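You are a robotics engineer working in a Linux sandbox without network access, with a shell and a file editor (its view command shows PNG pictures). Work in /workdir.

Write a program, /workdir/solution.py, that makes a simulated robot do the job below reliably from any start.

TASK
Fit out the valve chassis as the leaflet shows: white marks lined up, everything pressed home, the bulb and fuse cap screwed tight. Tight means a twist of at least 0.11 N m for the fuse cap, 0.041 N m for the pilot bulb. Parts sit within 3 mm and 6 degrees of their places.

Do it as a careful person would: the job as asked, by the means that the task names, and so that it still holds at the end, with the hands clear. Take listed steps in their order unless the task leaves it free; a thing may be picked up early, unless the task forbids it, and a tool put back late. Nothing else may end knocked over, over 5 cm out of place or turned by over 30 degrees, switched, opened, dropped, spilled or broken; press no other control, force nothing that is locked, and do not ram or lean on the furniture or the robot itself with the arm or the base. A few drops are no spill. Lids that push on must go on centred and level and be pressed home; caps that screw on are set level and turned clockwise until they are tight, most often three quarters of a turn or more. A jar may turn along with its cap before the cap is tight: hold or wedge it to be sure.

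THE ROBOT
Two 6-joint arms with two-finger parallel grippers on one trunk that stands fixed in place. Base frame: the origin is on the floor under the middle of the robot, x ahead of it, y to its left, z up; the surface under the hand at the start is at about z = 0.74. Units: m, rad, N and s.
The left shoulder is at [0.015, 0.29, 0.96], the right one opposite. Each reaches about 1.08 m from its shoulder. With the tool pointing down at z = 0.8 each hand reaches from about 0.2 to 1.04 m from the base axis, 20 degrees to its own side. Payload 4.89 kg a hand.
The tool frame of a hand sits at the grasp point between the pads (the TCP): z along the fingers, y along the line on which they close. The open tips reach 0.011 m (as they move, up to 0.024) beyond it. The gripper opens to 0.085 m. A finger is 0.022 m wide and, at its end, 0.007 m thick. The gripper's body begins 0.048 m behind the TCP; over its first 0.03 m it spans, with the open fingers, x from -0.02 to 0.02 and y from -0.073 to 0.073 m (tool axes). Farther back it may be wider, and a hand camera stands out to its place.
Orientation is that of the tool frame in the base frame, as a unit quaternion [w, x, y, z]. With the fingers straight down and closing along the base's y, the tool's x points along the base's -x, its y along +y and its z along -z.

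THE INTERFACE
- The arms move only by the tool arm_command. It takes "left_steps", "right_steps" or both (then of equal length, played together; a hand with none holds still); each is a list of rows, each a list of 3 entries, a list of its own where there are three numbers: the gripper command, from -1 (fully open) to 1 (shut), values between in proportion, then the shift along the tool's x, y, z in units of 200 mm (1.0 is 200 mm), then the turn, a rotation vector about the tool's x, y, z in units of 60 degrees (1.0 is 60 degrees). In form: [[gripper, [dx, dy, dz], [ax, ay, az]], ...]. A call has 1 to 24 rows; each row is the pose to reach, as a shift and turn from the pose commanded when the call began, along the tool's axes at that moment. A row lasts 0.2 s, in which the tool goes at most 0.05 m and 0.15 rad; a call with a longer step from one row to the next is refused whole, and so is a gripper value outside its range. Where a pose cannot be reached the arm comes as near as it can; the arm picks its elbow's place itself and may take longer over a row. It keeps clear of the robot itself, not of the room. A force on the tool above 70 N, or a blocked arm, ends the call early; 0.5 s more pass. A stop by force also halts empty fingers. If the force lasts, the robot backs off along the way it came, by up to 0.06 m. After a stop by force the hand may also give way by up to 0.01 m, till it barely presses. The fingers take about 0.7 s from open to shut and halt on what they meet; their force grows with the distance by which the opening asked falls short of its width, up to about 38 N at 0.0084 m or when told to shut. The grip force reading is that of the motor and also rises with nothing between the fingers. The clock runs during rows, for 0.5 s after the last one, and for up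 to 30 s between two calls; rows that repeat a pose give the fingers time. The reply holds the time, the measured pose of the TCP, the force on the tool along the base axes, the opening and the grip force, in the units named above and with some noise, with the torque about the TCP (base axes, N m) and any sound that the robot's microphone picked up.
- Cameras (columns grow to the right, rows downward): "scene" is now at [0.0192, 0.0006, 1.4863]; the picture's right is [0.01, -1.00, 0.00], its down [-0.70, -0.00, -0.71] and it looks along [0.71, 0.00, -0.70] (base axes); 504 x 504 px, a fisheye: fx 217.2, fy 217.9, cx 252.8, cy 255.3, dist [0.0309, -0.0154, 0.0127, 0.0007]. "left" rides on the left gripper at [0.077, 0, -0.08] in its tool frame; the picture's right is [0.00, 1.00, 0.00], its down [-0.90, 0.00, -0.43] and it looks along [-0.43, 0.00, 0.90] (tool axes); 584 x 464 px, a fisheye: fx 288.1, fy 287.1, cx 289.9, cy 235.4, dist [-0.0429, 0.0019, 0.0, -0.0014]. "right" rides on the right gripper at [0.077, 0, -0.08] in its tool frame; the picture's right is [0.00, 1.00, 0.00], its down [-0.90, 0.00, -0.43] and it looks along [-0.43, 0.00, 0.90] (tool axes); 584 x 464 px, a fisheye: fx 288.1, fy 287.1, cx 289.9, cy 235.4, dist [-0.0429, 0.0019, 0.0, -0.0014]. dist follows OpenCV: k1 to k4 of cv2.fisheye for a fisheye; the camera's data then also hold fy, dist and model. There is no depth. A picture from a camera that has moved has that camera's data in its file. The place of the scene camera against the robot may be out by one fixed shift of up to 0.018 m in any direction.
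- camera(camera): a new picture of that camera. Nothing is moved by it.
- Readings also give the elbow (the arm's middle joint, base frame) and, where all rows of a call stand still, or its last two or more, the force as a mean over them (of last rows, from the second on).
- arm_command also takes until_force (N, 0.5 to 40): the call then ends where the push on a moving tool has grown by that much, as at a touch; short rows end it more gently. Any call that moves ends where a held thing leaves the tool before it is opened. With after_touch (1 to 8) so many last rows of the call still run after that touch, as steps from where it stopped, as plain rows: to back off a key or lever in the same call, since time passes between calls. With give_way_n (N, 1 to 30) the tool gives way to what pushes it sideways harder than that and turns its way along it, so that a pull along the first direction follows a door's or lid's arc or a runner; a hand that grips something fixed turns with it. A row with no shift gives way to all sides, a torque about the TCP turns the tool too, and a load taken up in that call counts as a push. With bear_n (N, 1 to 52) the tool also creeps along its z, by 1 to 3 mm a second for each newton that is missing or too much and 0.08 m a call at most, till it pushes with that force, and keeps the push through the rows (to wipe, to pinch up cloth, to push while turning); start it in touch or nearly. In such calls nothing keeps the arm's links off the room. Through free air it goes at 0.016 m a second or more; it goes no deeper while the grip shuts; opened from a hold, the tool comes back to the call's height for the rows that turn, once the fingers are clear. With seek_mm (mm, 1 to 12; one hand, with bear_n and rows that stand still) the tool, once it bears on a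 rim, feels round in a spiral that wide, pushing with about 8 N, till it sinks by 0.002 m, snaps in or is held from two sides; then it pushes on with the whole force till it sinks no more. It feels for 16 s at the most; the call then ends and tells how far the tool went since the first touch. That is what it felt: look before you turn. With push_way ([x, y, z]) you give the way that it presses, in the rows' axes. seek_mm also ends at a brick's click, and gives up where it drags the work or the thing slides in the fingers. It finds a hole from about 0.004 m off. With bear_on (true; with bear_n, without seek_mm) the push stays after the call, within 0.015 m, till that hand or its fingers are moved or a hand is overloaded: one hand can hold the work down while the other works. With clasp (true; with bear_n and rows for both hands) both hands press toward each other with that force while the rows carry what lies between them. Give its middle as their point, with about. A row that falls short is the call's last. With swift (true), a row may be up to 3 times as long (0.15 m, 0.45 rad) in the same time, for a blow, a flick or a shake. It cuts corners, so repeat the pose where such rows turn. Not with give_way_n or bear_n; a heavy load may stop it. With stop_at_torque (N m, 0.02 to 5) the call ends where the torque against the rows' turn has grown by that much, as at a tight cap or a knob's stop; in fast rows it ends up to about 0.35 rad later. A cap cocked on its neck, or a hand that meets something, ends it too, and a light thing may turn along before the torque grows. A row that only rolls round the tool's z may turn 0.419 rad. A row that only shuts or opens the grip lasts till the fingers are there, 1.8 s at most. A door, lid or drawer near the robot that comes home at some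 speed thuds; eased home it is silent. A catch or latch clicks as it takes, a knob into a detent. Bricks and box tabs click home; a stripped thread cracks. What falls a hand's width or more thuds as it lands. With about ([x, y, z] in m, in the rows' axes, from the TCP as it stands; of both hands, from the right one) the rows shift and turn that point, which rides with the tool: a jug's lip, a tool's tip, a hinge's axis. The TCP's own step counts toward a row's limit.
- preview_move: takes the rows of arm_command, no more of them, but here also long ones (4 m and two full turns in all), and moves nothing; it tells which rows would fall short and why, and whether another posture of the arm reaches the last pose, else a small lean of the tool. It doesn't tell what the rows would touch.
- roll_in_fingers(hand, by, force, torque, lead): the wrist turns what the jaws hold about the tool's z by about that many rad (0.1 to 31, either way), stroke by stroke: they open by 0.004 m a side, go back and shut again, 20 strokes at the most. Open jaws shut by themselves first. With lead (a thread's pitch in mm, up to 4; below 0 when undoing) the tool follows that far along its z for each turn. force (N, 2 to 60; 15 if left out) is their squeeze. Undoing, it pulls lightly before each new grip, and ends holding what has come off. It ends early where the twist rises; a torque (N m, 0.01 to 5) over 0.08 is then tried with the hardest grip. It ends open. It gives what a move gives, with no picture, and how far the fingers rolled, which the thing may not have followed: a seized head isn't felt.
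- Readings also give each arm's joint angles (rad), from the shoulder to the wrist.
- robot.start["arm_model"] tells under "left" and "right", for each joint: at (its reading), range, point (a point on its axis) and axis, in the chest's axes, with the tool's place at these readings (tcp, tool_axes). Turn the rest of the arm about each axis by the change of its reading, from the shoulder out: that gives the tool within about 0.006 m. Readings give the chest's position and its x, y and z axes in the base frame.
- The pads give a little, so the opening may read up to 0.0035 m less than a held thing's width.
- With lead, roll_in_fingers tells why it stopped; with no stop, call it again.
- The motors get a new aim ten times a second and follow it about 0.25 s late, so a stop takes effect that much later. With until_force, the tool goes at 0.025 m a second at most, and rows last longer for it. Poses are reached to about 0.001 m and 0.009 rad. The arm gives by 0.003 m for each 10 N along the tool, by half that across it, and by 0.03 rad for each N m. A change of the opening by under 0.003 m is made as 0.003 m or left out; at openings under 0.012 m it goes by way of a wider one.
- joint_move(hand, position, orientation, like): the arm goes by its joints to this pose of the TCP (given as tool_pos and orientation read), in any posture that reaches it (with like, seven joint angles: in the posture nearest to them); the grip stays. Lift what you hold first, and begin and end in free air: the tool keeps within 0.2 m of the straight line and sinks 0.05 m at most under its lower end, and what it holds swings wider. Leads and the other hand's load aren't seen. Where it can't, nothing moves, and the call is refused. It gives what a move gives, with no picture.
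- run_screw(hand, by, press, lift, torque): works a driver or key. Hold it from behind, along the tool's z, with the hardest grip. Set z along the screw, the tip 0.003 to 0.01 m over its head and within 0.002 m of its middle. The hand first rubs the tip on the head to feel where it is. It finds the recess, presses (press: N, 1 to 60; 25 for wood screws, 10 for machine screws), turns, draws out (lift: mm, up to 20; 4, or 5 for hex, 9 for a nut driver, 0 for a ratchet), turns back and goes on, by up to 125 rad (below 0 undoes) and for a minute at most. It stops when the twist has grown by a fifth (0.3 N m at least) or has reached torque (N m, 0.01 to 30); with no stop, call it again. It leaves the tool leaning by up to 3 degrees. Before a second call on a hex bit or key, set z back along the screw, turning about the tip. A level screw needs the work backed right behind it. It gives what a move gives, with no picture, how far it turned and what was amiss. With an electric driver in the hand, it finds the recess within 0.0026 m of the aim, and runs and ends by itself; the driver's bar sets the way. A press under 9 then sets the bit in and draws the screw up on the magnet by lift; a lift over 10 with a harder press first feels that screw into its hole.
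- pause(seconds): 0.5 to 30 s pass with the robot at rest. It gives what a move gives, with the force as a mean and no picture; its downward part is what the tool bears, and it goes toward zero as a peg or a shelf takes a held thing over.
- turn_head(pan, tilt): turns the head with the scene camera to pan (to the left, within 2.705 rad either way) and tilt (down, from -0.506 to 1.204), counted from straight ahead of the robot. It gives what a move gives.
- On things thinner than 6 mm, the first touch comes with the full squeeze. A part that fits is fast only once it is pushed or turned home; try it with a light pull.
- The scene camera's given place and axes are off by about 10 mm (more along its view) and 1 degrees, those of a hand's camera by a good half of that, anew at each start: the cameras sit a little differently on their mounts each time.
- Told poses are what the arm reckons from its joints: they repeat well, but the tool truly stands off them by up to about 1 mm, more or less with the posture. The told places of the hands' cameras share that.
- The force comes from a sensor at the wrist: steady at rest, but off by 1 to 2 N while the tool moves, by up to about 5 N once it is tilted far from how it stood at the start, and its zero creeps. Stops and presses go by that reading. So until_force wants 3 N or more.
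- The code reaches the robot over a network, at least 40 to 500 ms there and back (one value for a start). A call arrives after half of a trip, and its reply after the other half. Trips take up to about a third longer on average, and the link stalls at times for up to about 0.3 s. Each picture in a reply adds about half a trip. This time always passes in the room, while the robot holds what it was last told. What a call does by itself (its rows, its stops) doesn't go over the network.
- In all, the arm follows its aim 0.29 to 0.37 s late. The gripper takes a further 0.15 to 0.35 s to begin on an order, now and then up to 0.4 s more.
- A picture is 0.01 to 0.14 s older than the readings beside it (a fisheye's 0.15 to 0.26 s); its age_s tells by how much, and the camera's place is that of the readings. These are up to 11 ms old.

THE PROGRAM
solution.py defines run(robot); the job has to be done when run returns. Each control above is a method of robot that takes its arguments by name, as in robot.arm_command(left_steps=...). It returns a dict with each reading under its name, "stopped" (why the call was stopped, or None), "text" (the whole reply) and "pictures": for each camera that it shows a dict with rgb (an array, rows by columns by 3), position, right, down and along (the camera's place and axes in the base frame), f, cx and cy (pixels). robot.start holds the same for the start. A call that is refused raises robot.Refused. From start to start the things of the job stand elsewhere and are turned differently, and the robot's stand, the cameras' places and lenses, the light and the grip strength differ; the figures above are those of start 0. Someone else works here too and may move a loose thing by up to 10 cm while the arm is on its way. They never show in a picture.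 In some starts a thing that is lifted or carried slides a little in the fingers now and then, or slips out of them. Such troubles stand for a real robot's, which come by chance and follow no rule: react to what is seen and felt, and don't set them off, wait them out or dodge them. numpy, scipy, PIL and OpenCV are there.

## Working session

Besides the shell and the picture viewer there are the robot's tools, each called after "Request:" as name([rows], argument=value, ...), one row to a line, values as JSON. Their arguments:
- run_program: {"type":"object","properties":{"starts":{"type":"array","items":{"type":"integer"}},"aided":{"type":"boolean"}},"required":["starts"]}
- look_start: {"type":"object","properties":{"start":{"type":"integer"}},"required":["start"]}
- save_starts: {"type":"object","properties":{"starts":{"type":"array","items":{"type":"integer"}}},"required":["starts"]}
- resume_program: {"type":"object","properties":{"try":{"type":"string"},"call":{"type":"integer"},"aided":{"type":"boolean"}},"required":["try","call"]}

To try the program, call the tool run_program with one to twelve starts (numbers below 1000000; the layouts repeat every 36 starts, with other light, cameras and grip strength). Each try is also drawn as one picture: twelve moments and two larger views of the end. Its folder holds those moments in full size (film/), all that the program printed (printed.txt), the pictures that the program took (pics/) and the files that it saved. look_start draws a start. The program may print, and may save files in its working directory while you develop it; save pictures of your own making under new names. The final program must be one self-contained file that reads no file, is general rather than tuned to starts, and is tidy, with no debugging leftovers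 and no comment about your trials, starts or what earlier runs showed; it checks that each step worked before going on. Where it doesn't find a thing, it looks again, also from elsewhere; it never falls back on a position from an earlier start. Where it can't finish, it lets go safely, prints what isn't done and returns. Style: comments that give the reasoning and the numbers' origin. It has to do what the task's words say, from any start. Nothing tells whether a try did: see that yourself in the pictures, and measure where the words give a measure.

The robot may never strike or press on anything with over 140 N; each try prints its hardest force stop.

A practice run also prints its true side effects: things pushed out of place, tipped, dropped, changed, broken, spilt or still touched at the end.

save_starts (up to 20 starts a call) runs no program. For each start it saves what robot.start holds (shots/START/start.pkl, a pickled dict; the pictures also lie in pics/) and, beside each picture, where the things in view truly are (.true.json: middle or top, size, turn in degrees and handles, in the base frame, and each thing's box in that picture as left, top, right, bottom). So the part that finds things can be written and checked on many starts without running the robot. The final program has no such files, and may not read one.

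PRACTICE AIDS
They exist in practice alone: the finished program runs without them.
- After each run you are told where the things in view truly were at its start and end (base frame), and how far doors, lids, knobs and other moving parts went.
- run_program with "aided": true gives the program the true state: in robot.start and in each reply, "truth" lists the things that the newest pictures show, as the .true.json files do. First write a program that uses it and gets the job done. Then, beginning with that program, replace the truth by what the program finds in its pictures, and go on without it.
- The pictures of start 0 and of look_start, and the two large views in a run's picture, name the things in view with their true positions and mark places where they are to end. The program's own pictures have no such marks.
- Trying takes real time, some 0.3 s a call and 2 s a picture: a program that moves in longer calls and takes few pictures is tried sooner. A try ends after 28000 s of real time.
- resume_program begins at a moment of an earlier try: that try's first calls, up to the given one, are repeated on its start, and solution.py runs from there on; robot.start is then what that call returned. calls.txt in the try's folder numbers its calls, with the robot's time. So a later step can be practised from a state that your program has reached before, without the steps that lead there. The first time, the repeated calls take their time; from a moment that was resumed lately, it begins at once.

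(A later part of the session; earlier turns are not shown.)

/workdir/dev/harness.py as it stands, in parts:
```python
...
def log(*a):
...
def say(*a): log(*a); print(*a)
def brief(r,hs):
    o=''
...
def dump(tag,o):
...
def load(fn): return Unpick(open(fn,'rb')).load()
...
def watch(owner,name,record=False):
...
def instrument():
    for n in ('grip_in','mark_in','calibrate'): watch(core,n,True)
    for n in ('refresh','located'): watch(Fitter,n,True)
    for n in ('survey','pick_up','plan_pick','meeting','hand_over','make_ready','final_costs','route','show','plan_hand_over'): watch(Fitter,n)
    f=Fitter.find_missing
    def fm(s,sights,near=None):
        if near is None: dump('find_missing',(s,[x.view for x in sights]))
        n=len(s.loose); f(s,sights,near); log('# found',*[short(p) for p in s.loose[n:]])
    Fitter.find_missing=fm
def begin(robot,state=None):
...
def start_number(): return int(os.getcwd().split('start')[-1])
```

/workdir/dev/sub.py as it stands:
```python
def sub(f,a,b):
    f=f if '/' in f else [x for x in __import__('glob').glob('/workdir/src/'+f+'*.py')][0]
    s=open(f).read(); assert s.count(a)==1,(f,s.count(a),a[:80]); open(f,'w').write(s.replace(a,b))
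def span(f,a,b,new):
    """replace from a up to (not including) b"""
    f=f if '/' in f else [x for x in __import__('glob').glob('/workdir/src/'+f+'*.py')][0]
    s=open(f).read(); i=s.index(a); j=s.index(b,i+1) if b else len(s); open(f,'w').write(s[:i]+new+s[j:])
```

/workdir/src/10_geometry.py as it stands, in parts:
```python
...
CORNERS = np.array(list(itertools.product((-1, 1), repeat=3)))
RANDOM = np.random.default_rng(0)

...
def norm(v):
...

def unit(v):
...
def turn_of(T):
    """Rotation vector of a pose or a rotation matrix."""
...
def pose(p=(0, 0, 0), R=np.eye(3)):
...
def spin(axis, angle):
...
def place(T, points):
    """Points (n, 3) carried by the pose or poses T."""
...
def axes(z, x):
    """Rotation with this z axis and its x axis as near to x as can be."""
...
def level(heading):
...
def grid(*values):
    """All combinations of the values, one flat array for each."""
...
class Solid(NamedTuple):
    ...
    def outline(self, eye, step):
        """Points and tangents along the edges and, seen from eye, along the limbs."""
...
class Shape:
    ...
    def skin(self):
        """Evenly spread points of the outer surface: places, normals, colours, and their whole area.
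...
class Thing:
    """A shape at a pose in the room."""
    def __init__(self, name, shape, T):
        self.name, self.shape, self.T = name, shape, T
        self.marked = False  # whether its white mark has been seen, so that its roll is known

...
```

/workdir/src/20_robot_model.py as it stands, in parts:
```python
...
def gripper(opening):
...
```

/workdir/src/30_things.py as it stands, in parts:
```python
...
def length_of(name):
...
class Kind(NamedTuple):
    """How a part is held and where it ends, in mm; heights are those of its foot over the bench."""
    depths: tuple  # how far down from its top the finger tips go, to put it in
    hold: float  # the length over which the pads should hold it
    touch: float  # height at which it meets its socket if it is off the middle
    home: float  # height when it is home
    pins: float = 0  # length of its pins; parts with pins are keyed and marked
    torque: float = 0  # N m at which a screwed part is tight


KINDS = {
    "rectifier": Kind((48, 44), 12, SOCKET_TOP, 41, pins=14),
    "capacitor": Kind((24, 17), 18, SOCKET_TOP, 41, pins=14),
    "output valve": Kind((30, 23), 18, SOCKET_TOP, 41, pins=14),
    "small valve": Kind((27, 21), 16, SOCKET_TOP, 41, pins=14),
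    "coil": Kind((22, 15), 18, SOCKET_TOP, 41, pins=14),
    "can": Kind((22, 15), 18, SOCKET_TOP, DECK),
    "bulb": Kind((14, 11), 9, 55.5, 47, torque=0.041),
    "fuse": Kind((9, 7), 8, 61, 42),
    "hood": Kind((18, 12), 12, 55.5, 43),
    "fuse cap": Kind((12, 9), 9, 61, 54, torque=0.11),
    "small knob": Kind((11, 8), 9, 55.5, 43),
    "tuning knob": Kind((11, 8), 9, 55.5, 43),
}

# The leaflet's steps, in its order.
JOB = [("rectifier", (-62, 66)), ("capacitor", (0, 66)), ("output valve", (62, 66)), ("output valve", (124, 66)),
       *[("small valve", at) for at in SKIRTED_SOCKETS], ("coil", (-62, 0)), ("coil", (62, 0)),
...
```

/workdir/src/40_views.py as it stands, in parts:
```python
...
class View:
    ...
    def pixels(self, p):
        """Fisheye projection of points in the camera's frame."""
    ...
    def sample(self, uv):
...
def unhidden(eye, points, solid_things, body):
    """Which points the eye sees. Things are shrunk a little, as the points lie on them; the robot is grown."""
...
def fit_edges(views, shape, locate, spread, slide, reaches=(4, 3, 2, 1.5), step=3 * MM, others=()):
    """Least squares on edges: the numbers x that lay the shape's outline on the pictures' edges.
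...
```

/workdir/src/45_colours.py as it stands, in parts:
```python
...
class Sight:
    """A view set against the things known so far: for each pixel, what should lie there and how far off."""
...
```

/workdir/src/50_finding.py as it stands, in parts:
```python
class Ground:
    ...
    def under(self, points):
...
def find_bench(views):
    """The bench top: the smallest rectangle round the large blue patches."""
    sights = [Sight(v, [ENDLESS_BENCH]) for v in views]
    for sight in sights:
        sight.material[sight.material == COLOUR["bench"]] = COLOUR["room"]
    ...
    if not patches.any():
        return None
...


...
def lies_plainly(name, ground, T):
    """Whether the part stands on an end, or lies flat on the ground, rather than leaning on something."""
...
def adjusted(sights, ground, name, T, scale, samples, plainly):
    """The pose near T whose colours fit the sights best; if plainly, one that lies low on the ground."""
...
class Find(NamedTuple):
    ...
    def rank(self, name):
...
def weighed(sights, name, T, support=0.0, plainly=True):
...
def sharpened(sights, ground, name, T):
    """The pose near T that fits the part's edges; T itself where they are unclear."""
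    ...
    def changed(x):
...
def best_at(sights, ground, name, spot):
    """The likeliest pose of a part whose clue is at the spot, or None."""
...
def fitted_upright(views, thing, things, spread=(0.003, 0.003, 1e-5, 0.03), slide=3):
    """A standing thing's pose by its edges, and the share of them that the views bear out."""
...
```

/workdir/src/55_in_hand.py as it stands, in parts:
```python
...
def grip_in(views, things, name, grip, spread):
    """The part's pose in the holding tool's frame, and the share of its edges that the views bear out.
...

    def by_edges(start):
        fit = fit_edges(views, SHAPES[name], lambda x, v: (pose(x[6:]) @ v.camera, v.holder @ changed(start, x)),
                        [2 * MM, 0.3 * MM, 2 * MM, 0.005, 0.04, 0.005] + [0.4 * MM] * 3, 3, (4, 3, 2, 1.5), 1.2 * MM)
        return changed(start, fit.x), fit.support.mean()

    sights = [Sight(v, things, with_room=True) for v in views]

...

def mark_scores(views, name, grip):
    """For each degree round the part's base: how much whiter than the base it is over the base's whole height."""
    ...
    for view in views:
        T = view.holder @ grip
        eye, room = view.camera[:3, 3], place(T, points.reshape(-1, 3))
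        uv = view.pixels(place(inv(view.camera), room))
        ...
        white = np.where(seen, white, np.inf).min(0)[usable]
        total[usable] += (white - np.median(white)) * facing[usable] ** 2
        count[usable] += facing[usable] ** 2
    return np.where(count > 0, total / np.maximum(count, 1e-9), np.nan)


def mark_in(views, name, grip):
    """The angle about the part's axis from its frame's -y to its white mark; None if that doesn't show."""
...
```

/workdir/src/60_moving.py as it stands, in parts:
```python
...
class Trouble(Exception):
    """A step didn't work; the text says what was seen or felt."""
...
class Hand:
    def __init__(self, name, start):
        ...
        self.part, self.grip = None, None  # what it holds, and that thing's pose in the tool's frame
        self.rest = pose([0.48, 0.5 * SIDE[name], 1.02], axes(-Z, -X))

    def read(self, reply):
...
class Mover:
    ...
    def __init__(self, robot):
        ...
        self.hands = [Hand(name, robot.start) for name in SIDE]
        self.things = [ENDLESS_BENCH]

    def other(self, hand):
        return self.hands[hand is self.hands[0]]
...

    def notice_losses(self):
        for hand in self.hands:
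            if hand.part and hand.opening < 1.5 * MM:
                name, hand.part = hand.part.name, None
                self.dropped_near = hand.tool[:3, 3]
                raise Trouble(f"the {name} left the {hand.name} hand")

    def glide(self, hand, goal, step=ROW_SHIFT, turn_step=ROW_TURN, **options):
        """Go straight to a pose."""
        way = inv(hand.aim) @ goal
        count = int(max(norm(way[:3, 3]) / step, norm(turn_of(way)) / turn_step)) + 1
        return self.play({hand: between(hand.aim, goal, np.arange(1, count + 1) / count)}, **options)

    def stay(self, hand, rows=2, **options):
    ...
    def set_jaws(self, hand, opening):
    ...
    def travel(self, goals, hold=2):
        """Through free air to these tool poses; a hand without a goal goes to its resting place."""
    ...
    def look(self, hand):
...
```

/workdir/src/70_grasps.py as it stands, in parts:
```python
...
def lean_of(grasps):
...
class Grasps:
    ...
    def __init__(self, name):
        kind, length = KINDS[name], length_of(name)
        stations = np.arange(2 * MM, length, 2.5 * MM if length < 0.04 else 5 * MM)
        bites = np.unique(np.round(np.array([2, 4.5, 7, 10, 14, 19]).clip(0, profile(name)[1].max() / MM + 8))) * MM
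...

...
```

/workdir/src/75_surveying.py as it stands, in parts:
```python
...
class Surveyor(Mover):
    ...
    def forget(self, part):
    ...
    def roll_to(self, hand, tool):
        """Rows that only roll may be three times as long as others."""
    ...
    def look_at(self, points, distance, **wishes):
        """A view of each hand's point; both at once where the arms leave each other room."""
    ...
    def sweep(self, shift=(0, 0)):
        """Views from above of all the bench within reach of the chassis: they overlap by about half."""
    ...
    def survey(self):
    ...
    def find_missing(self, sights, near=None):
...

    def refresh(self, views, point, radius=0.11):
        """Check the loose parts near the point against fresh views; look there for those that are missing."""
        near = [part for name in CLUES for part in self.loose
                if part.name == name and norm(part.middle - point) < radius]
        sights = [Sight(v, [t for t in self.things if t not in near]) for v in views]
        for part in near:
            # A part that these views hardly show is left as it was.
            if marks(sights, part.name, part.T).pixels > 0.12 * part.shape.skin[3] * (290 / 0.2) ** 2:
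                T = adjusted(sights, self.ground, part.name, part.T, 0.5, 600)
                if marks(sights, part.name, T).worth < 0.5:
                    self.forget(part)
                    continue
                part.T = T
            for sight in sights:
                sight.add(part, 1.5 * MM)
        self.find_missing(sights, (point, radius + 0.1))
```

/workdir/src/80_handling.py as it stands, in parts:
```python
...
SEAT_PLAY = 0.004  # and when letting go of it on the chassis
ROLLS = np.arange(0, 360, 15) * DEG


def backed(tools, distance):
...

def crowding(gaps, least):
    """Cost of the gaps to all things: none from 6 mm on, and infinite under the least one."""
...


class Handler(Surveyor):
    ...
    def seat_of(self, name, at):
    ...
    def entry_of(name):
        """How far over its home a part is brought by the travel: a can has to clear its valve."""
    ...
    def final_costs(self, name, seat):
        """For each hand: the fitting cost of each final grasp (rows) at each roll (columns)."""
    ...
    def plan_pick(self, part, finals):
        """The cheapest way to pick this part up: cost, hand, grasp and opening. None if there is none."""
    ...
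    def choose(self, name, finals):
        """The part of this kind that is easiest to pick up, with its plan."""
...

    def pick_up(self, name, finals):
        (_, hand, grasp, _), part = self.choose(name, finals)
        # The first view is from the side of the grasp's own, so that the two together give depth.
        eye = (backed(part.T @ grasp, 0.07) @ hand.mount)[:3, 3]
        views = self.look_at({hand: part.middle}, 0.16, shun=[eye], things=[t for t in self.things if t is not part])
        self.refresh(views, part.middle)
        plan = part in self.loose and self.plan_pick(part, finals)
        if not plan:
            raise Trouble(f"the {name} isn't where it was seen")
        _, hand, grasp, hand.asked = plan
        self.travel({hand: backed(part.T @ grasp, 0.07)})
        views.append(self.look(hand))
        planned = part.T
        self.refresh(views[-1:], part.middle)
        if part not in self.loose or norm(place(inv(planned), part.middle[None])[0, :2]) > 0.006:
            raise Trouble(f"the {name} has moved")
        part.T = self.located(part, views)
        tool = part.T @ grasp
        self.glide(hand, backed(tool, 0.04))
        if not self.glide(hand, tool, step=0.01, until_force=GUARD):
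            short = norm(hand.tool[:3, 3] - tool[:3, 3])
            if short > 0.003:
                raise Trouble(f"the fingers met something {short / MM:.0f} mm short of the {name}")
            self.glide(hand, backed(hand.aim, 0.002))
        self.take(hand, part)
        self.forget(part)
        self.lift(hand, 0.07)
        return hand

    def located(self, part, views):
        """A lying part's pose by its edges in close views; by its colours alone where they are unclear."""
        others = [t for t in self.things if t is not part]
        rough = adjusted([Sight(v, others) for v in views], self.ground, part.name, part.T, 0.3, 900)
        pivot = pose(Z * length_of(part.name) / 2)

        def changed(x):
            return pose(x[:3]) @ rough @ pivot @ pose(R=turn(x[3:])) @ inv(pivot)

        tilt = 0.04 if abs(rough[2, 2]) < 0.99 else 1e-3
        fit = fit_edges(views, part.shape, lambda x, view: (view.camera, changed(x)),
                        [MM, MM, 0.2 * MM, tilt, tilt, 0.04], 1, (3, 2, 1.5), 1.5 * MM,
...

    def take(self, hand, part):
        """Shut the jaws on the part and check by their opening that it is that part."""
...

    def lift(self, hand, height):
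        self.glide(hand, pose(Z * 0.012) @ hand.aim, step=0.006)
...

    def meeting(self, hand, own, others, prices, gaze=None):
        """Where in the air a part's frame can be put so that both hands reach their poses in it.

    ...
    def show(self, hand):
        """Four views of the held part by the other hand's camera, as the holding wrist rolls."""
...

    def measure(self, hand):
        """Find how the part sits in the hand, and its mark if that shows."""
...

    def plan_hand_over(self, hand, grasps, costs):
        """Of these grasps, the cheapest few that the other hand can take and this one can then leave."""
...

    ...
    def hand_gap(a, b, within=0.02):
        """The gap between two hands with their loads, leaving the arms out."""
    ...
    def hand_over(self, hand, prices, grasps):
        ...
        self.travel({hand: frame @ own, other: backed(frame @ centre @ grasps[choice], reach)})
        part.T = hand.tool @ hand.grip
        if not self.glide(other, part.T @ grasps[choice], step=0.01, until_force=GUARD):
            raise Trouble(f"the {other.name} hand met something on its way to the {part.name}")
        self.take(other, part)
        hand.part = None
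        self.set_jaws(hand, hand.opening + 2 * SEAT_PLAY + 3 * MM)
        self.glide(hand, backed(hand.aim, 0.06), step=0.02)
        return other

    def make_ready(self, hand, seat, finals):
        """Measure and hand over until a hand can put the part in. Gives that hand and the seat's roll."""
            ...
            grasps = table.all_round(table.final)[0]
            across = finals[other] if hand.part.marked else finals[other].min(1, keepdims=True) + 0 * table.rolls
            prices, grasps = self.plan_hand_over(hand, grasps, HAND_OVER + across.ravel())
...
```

```bash
cd /workdir
python3 - <<'E'
import sys; sys.path.insert(0,'dev')
from sub import *
# ---- in hand
span('55','''    def by_edges(start):''','''    sights = [Sight''','''    def by_edges(start):
        fit = fit_edges(views, SHAPES[name], lambda x, v: (pose(x[6:]) @ v.camera, v.holder @ changed(start, x)),
                        [2 * MM, 0.3 * MM, 2 * MM, 0.005, 0.04, 0.005] + [0.4 * MM] * 3, 3, (4, 3, 2, 1.5), 1.2 * MM)
        return changed(start, fit.x), fit.support.mean()

''')
sub('55','''def mark_scores(''','''def as_seen(view, name, grip):
    """The held part's pose in the room, shifted to where this one view shows its outline."""
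    T = view.holder @ grip
    fit = fit_edges([view], SHAPES[name], lambda x, v: (v.camera, pose(x) @ T), [0.5 * MM] * 3, 2, (3, 2, 1.5), 1.2 * MM)
    return pose(fit.x) @ T


def hole_contrast(view, name, grip, height):
    """How much darker the middle of the part's end at that height is than the ring round it (log)."""
    T, (middle, inner, outer) = as_seen(view, name, grip), KINDS[name].hole

    def brightness(radii):
        points = level(ROLLS)[:, None] * radii[:, None] * MM + Z * height
        return view.sample(view.pixels(place(inv(view.camera) @ T, points))).max(-1) + 6

    ring = brightness(np.linspace(inner, outer, 6)).max(1)
    return np.log(np.median(ring) / np.median(brightness(np.linspace(0, middle, 6)).max(1)))


def mark_scores(''')
sub('55','''        T = view.holder @ grip
        eye, room''','''        T = as_seen(view, name, grip)
        eye, room''')
sub('55','''* facing[usable] ** 2
        count[usable] += facing[usable] ** 2''','''* facing[usable] ** 4
        count[usable] += facing[usable] ** 4''')
sub('80','ROLLS = np.arange(0, 360, 15) * DEG\n','')
sub('10','RANDOM = np','ROLLS = np.arange(0, 360, 15) * DEG\nRANDOM = np')
sub('10','''        self.marked = False  # whether its white mark has been seen, so that its roll is known''','''        self.marked = False  # whether its white mark or its hole has been seen, so that it's known which way it points''')
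span('30','''    torque: float = 0''','''# The leaflet's steps''','''    torque: float = 0  # N m at which a screwed part is tight
    hole: tuple = ()  # where only a hole tells its ends apart: a radius within it, and two round it


KINDS = {
    "rectifier": Kind((48, 44), 12, SOCKET_TOP, 41, pins=14),
    "capacitor": Kind((24, 17), 18, SOCKET_TOP, 41, pins=14),
    "output valve": Kind((30, 23), 18, SOCKET_TOP, 41, pins=14),
    "small valve": Kind((27, 21), 16, SOCKET_TOP, 41, pins=14),
    "coil": Kind((22, 15), 18, SOCKET_TOP, 41, pins=14),
    "can": Kind((22, 15), 18, SOCKET_TOP, DECK, hole=(4, 10, 15)),
    "bulb": Kind((14, 11), 8, 55.5, 47, torque=0.041),
    "fuse": Kind((9, 7), 8, 61, 42),
    "hood": Kind((18, 12), 12, 55.5, 43, hole=(4, 8, 10)),
    "fuse cap": Kind((12, 9), 9, 61, 54, torque=0.11, hole=(4, 7.5, 9)),
    "small knob": Kind((11, 8), 9, 55.5, 43, hole=(1.5, 4.5, 6)),
    "tuning knob": Kind((11, 8), 9, 55.5, 43, hole=(1.5, 4.5, 6)),
}

''')
sub('70','''        stations = np.arange(2 * MM, length, 2.5 * MM if length < 0.04 else 5 * MM)''','''        # The pads may overhang a short part's end, to leave the more of it to the other hand.
        stations = np.arange(-5 * MM, length + 6 * MM, 2 * MM) if length < 0.04 else np.arange(2 * MM, length, 5 * MM)''')
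# ---- moving
sub('60','''        self.rest = pose(''','''        self.way_out = None  # while it is in among things: the pose in free air that it came from
        self.rest = pose(''')
span('60','    def notice_losses','    def glide','''    def notice_losses(self):
        """Jaws that are told to shut do so once the part has left them; it takes them a moment."""
        for hand in self.hands:
            if hand.part and self.halt and "force" not in self.halt:
                hand.read(self.robot.pause(seconds=1.5))
            if hand.part and hand.opening < 1.5 * MM:
                name, hand.part = hand.part.name, None
                self.doubtful.append(place(hand.tool, hand.grip[None, :3, 3])[0])
                raise Trouble(f"the {name} left the {hand.name} hand")

''')
sub('60','''        self.things = [ENDLESS_BENCH]
''','''        self.things = [ENDLESS_BENCH]
        self.doubtful = []  # places where things may no longer be as they were seen
''')
# ---- surveying
span('75','    def refresh(',None,'''    def refresh(self, views, point, radius=0.11):
        """Check the loose parts near the point against fresh views; look there for those that are missing."""
        near = [part for name in CLUES for part in self.loose
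                if part.name == name and norm(part.middle - point) < radius]
        sights = [Sight(v, [t for t in self.things if t not in near]) for v in views]
        for part in near:
            # A part that these views hardly show is left as it was; so is a leaning one that is still there.
            find = weighed(sights, part.name, part.T)
            if find.pixels > 0.12 * part.shape.skin[3] * (290 / 0.2) ** 2:
                if lies_plainly(part.name, self.ground, part.T):
                    find = weighed(sights, part.name, adjusted(sights, self.ground, part.name, part.T, 0.5, 600, True))
                if find.worth < 0.5:
                    self.forget(part)
                    continue
                part.T = find.T
            for sight in sights:
                sight.add(part, 1.5 * MM)
        self.find_missing(sights, (point, radius + 0.1))

    def look_over(self, point):
        """Look at a place on the bench from two sides, and take in what lies there now."""
        point, views = np.append(point[:2], self.ground.under(point) + 0.02), []
        hand = self.hands[int(point[1] < 0)]
        hand = self.other(hand) if hand.part else hand
        for _ in range(2):
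            views += self.look_at({hand: point}, 0.24, shun=[v.camera[:3, 3] for v in views], things=[])
        if views:
            self.refresh(views, point, 0.17)

    def search(self):
        """Go over the whole bench again, from other places than before, and find all loose parts anew."""
        views = self.sweep(RANDOM.uniform(-0.06, 0.06, 2))
        for part in list(self.loose):
            self.forget(part)
        self.find_missing([Sight(v, self.things) for v in views])
''')
# ---- handling
span('80','    def pick_up(','    def take(','''    def pick_up(self, name, finals):
        (_, hand, grasp, _), part = self.choose(name, finals)
        # The first view is from another side than the grasp's own, so that the two together give depth.
        eye = (backed(part.T @ grasp, 0.07) @ hand.mount)[:3, 3]
        views = self.look_at({hand: part.middle}, 0.16, shun=[eye], things=[t for t in self.things if t is not part])
        self.refresh(views, part.middle)
        plan = part in self.loose and self.plan_pick(part, finals)
        if not plan:
            raise Trouble(f"the {name} isn't as it was seen")
        _, hand, grasp, hand.asked = plan
        planned = part.T @ grasp
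        self.travel({hand: backed(planned, 0.07)})
        views.append(self.look(hand))
        self.refresh(views[-1:], part.middle)
        if part not in self.loose:
            raise Trouble(f"the {name} has moved")
        part.T = self.located(part, views)
        # A round part's roll says nothing, so the jaws keep theirs.
        tool = min(part.T @ spin(Z, np.arange(0, 360, 90 if name == "coil" else 1) * DEG) @ grasp,
                   key=lambda T: np.abs(T[:3, :3] - planned[:3, :3]).sum())
        if norm(tool[:3, 3] - planned[:3, 3]) > 0.006 or norm(turn_of(inv(planned) @ tool)) > 12 * DEG:
            raise Trouble(f"from close by, the {name} lies otherwise than it seemed to")
        hand.way_out = hand.aim
        self.doubtful.append(part.middle)
        self.glide(hand, backed(tool, 0.04))
        if not self.glide(hand, tool, step=0.01, until_force=GUARD):
            short = norm(hand.tool[:3, 3] - tool[:3, 3])
            if short > 0.003:
                raise Trouble(f"the fingers met something {short / MM:.0f} mm short of the {name}")
            self.glide(hand, backed(hand.aim, 0.002))
        self.take(hand, part)
        self.forget(part)
        hand.way_out = pose(Z * 0.07) @ hand.aim
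        self.glide(hand, pose(Z * 0.012) @ hand.aim, step=0.006)
        self.withdraw(hand)
        self.doubtful.pop()
        return hand

    def located(self, part, views):
        """A loose part's pose from two close views. Where its edges don't fit, it is looked for afresh."""
        name, sights = part.name, [Sight(v, [t for t in self.things if t is not part]) for v in views]
        plainly = lies_plainly(name, self.ground, part.T)
        find = sharpened(sights, self.ground, name, adjusted(sights, self.ground, name, part.T, 0.3, 900, plainly))
        if find.support < 0.5:
            fresh = best_at(sights, self.ground, name, place(part.T, Z[None] * CLUES[name].along * MM)[0])
            find = fresh if fresh and fresh.rank(name) > 1.1 * find.rank(name) else find
        return find.T

''')
span('80','    def lift(','    def meeting(','''    def withdraw(self, hand):
        """Back to free air, the way that the hand came."""
        if not self.glide(hand, hand.way_out, step=0.02):
            raise Trouble(f"the {hand.name} hand is held back: {self.halt}")
        hand.way_out = None

''')
span('80','    def measure(','    def plan_hand_over','''    def check_ends(self, hand):
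        """Show one end of the held part to the other camera. A can has a hole in its top, the others in their foot."""
        other, name = self.other(hand), hand.part.name
        top, slant, heading, roll = grid([0, 1], np.array([20, 40]) * DEG, ROLLS[::3], ROLLS[::3])
        ends = np.outer(top * length_of(name), Z)
        away = level(heading) * np.sin(slant)[:, None] + np.outer(np.cos(slant) * (2 * top - 1), Z)
        tools = pose(ends + 0.12 * away, axes(-away, Z)) @ spin(Z, roll) @ spin(X, -12 * DEG) @ inv(other.mount)
        holder, rim = hand.at(inv(hand.grip)[None]), level(ROLLS) * KINDS[name].hole[2] * MM
        fingers = [Thing("hand", gripper(hand.opening), inv(hand.grip))]
        hidden = np.array([1 - unhidden(end + 0.12 * d, end + rim, [], fingers).mean() for end, d in zip(ends, away)])
        free = np.flatnonzero((self.hand_gap(holder, other.at(tools)) > 0.015) & (hidden < hidden.min() + 0.2))
        frame, choice = self.meeting(hand, inv(hand.grip)[None], tools[free, None], 5 * hidden[free], -away[free])
        self.travel({hand: frame @ inv(hand.grip), other: frame @ tools[free[choice]]})
        has_hole = hole_contrast(self.look(other), name, hand.grip, ends[free[choice], 2]) > 0.35
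        if has_hole != (top[free[choice]] == (name == "can")):
            hand.grip = turned_over(name, hand.grip)
        hand.part.marked = True

    def measure(self, hand):
        """Find how the part sits in the hand, and which way it points if that shows."""
        for spread in (1, 2.5):
            views = self.show(hand)
            grip, support = grip_in(views, self.things, hand.part.name, hand.grip, spread)
            if support > 0.4:
                hand.grip = grip
                break
        else:
            raise Trouble(f"the {hand.part.name} can't be made out in the {hand.name} hand")
        if KINDS[hand.part.name].pins:
            angle = mark_in(views, hand.part.name, hand.grip)
            if angle is not None:
                hand.grip, hand.part.marked = hand.grip @ spin(Z, angle), True
        elif KINDS[hand.part.name].hole and not hand.part.marked:
            self.check_ends(hand)

''')
sub('80','''def crowding(''','''def turned_over(name, T):
    return T @ pose(Z * length_of(name)) @ spin(X, np.pi)


def crowding(''')
sub('80','''        part.T = hand.tool @ hand.grip
        if not self.glide(other,''','''        part.T, other.way_out = hand.tool @ hand.grip, other.aim
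        if not self.glide(other,''')
sub('80','''        hand.part = None
        self.set_jaws(hand, hand.opening + 2 * SEAT_PLAY + 3 * MM)
        self.glide(hand, backed(hand.aim, 0.06), step=0.02)
''','''        hand.part, hand.way_out, other.way_out = None, backed(hand.aim, 0.06), None
        self.set_jaws(hand, hand.opening + 2 * SEAT_PLAY + 3 * MM)
        self.withdraw(hand)
''')
sub('80','''            across = finals[other] if hand.part.marked else''','''            across = finals[other] if keyed and hand.part.marked else''')
sub('dev/harness.py',"('grip_in','mark_in','calibrate')","('grip_in','calibrate','hole_contrast')")
sub('dev/harness.py',"    for n in ('refresh'","    watch(core,'mark_in')\n    for n in ('refresh'")
E
cat > src/90_fitting.py <<'E'


# ---------------------------------------------------------------- putting parts in

class Fitter(Handler):
    def height(self, hand):
        """How far the held part's foot is over its home, going by the hand."""
        return (hand.tool @ hand.grip)[2, 3] - BENCH_TOP - KINDS[hand.part.name].home * MM

    def bring_over(self, hand, at, roll):
        """Hold the part 4 mm over its socket. Gives the tool's pose with the part home."""
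        name = hand.part.name
        tool = self.seat_of(name, at) @ spin(Z, roll) @ inv(hand.grip)
        self.travel({hand: pose(Z * self.entry_of(name)) @ tool})
        hand.part.T, hand.way_out = hand.tool @ hand.grip, hand.aim
        T, support = fitted_upright([self.look(hand)], self.chassis, self.things + [hand.part],
                                    (0.001, 0.001, 0.0005, 0.003), 2)
        tool = T @ inv(self.chassis.T) @ tool
        over = pose(Z * (KINDS[name].touch - KINDS[name].home + 4) * MM) @ tool
        if not self.glide(hand, over, step=0.01, hold=2, until_force=GUARD):
            raise Trouble(f"the {name} met something on its way down")
        self.glide(hand, over, hold=2)
        return tool
E
cat > solution.py <<'E'
import sys; sys.path.insert(0,'/workdir/dev')
from harness import *
def tell(c,h,tag,out=log):
    out(tag,'h%.1f'%(c.height(h)*1000 if h.part else 0),'F',h.force.round(1),'Mz %.3f'%h.torque[2],'w%.1f'%(h.opening*1000),[l[:200] for l in c.reply['text'].split('\n') if l.startswith(('heard','the '))])
def truth(c,h,p):
    c.look(h); return [(t['centre'],t['yaw'],t['tilt'],t['foot_top_z']) for t in c.robot.seen if norm(np.array(t['centre'][:2])-p[:2])<0.02 and 'chassis' not in t['name']]
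def touch_top(c,h,p):
    c.set_jaws(h,0); T=h.aim.copy(); T[:2,3]=p[:2]-T[:2,2]*0.024; c.glide(h,T,hold=2); c.glide(h,pose(-Z*0.06)@T,step=0.002,until_force=4); z=(h.tool[2,3]+h.tool[2,2]*0.024-0.74)*1000; c.glide(h,T,step=0.02); return z
def run(robot):
    c=begin(robot); c.survey(); dump('state',c); say('survey',c.robot.t,len(c.loose),short(c.chassis.T))
    for i in {3:[16,17,18],2:[12,14],4:[13,15]}[start_number()]:
        name,at=JOB[i]; seat=c.seat_of(name,at); finals=c.final_costs(name,seat); kind=KINDS[name]
        h=c.pick_up(name,finals); h,roll=c.make_ready(h,seat,finals); dump('state',c); tool=c.bring_over(h,at,roll); say(name,h.name,'lean %.0f'%np.degrees(lean_of(inv(h.grip))),short(h.grip),'F',h.force)
        for k in range(7):
            off=level(k*60*DEG)*0.0011*(k>0); c.glide(h,pose(off+Z*(kind.touch-kind.home+3)*MM)@tool,hold=1); c.glide(h,pose(off-Z*0.006)@tool,step=0.001,until_force=4)
            if c.height(h)<(kind.touch-kind.home-1.5)*MM: break
        tell(c,h,'touch%d'%k,say)
        if kind.torque:
            p=h.part
            for k in range(10):
                q=c.reply[h.name+'_joint angles'][-1]; r=c.reply=robot.roll_in_fingers(hand=h.name,by=2.0 if k else 1.0,force=15,torque=kind.torque*1.3,lead=1.0); h.read(r); h.aim=h.tool
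                say('roll',q,r[h.name+'_joint angles'][-1],'t%.1f'%r['time'],'h%.1f'%(c.height(h)*1000),brief(r,[])[:400])
                if r['stopped'] or 'tight' in r['text']: break
                if k>1: c.roll_to(h,h.aim@spin(Z,(q-r[h.name+'_joint angles'][-1]))) if False else None
            h.asked=h.opening
        else:
            prof=[]
            for k in range(14):
                c.glide(h,pose(-Z*0.0015)@h.aim,hold=1); prof.append('%.1f:%.0f%s'%(c.height(h)*1000,h.force[2],'S'*('snap' in c.reply['text'])))
                if h.force[2]>(28 if name!='fuse' else 14) or 'snap' in c.reply['text']: break
            say(*prof); h.asked=h.opening+2*SEAT_PLAY
        p=h.part; p.T=seat; h.part=None; c.wanted[name]-=1; c.set_jaws(h,h.asked); c.stay(h,2); c.withdraw(h); c.things.append(p)
        say('top %.1f'%touch_top(c,h,seat[:3,3]),truth(c,h,seat[:3,3]),seat[:2,3],c.robot.t)
        v=c.look_at({h:p.T[:3,3]+[0,0,length_of(name)+0.01]},0.13,side=unit(Z-2*X)); dump('fitted',(v,c.things,c.robot.seen)); dump('state',c)
E
export OMP_NUM_THREADS=1; python3 - <<'E'
import sys,glob; sys.path.insert(0,'dev')
from harness import *
c=load(glob.glob('runs/015_start2/rec/*state*')[0])
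for n in ('bulb','hood','fuse','small knob'): t=time.time(); print(n,len(grasps_of(n).tools),time.time()-t)
for i in (12,13,14,15,16):
    name,at=JOB[i]; t=time.time(); f=c.final_costs(name,c.seat_of(name,at))
    try: (cost,h,g,w),p=c.choose(name,f); print(name,'%.2f'%cost,h.name,short(inv(g)),w,time.time()-t)
    except Trouble as e: print(e)
E
```

```text
bulb 1452 0.2893192768096924
hood 2398 0.31696629524230957
fuse 1928 0.20269250869750977
small knob 1548 0.18140912055969238
bulb 2.28 left <[-5.0, -0.0, 22.5] z[1.0, 0.0, -0.0]> 0.03 0.8607132434844971
no fuse lies where a hand can take it
hood 1.48 right <[1.0, -0.0, 17.3] z[-1.0, -0.0, -0.0]> 0.039 0.89548659324646
fuse cap 0.12 right <[0.0, -0.0, 33.3] z[0.0, -0.0, -1.0]> 0.038 0.9797492027282715
small knob 0.07 right <[0.0, 0.0, 31.1] z[0.0, 0.0, -1.0]> 0.043 1.3698413372039795
```

```bash
cd /workdir; ls; wc -l src/*.py dev/*.py
```

```text
__pycache__
dev
lib.py
pics
runs
shots
solution.py
src
start0
tmp
   287 src/10_geometry.py
    88 src/20_robot_model.py
   115 src/30_things.py
   124 src/40_views.py
   165 src/45_colours.py
   288 src/50_finding.py
    95 src/55_in_hand.py
   260 src/60_moving.py
    84 src/70_grasps.py
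   177 src/75_surveying.py
   340 src/80_handling.py
    23 src/90_fitting.py
     5 dev/allpics.py
    56 dev/ba0.py
    18 dev/cal.py
    35 dev/colfit.py
    36 dev/core.py
    35 dev/exp.py
    80 dev/harness.py
    89 dev/kin0.py
    27 dev/old1.py
    36 dev/old2.py
     3 dev/setcol.py
     7 dev/sub.py
     8 dev/vgrip.py
    11 dev/vmark.py
    12 dev/vside.py
    10 dev/vspot.py
    40 dev/vsurvey.py
  2554 total
```

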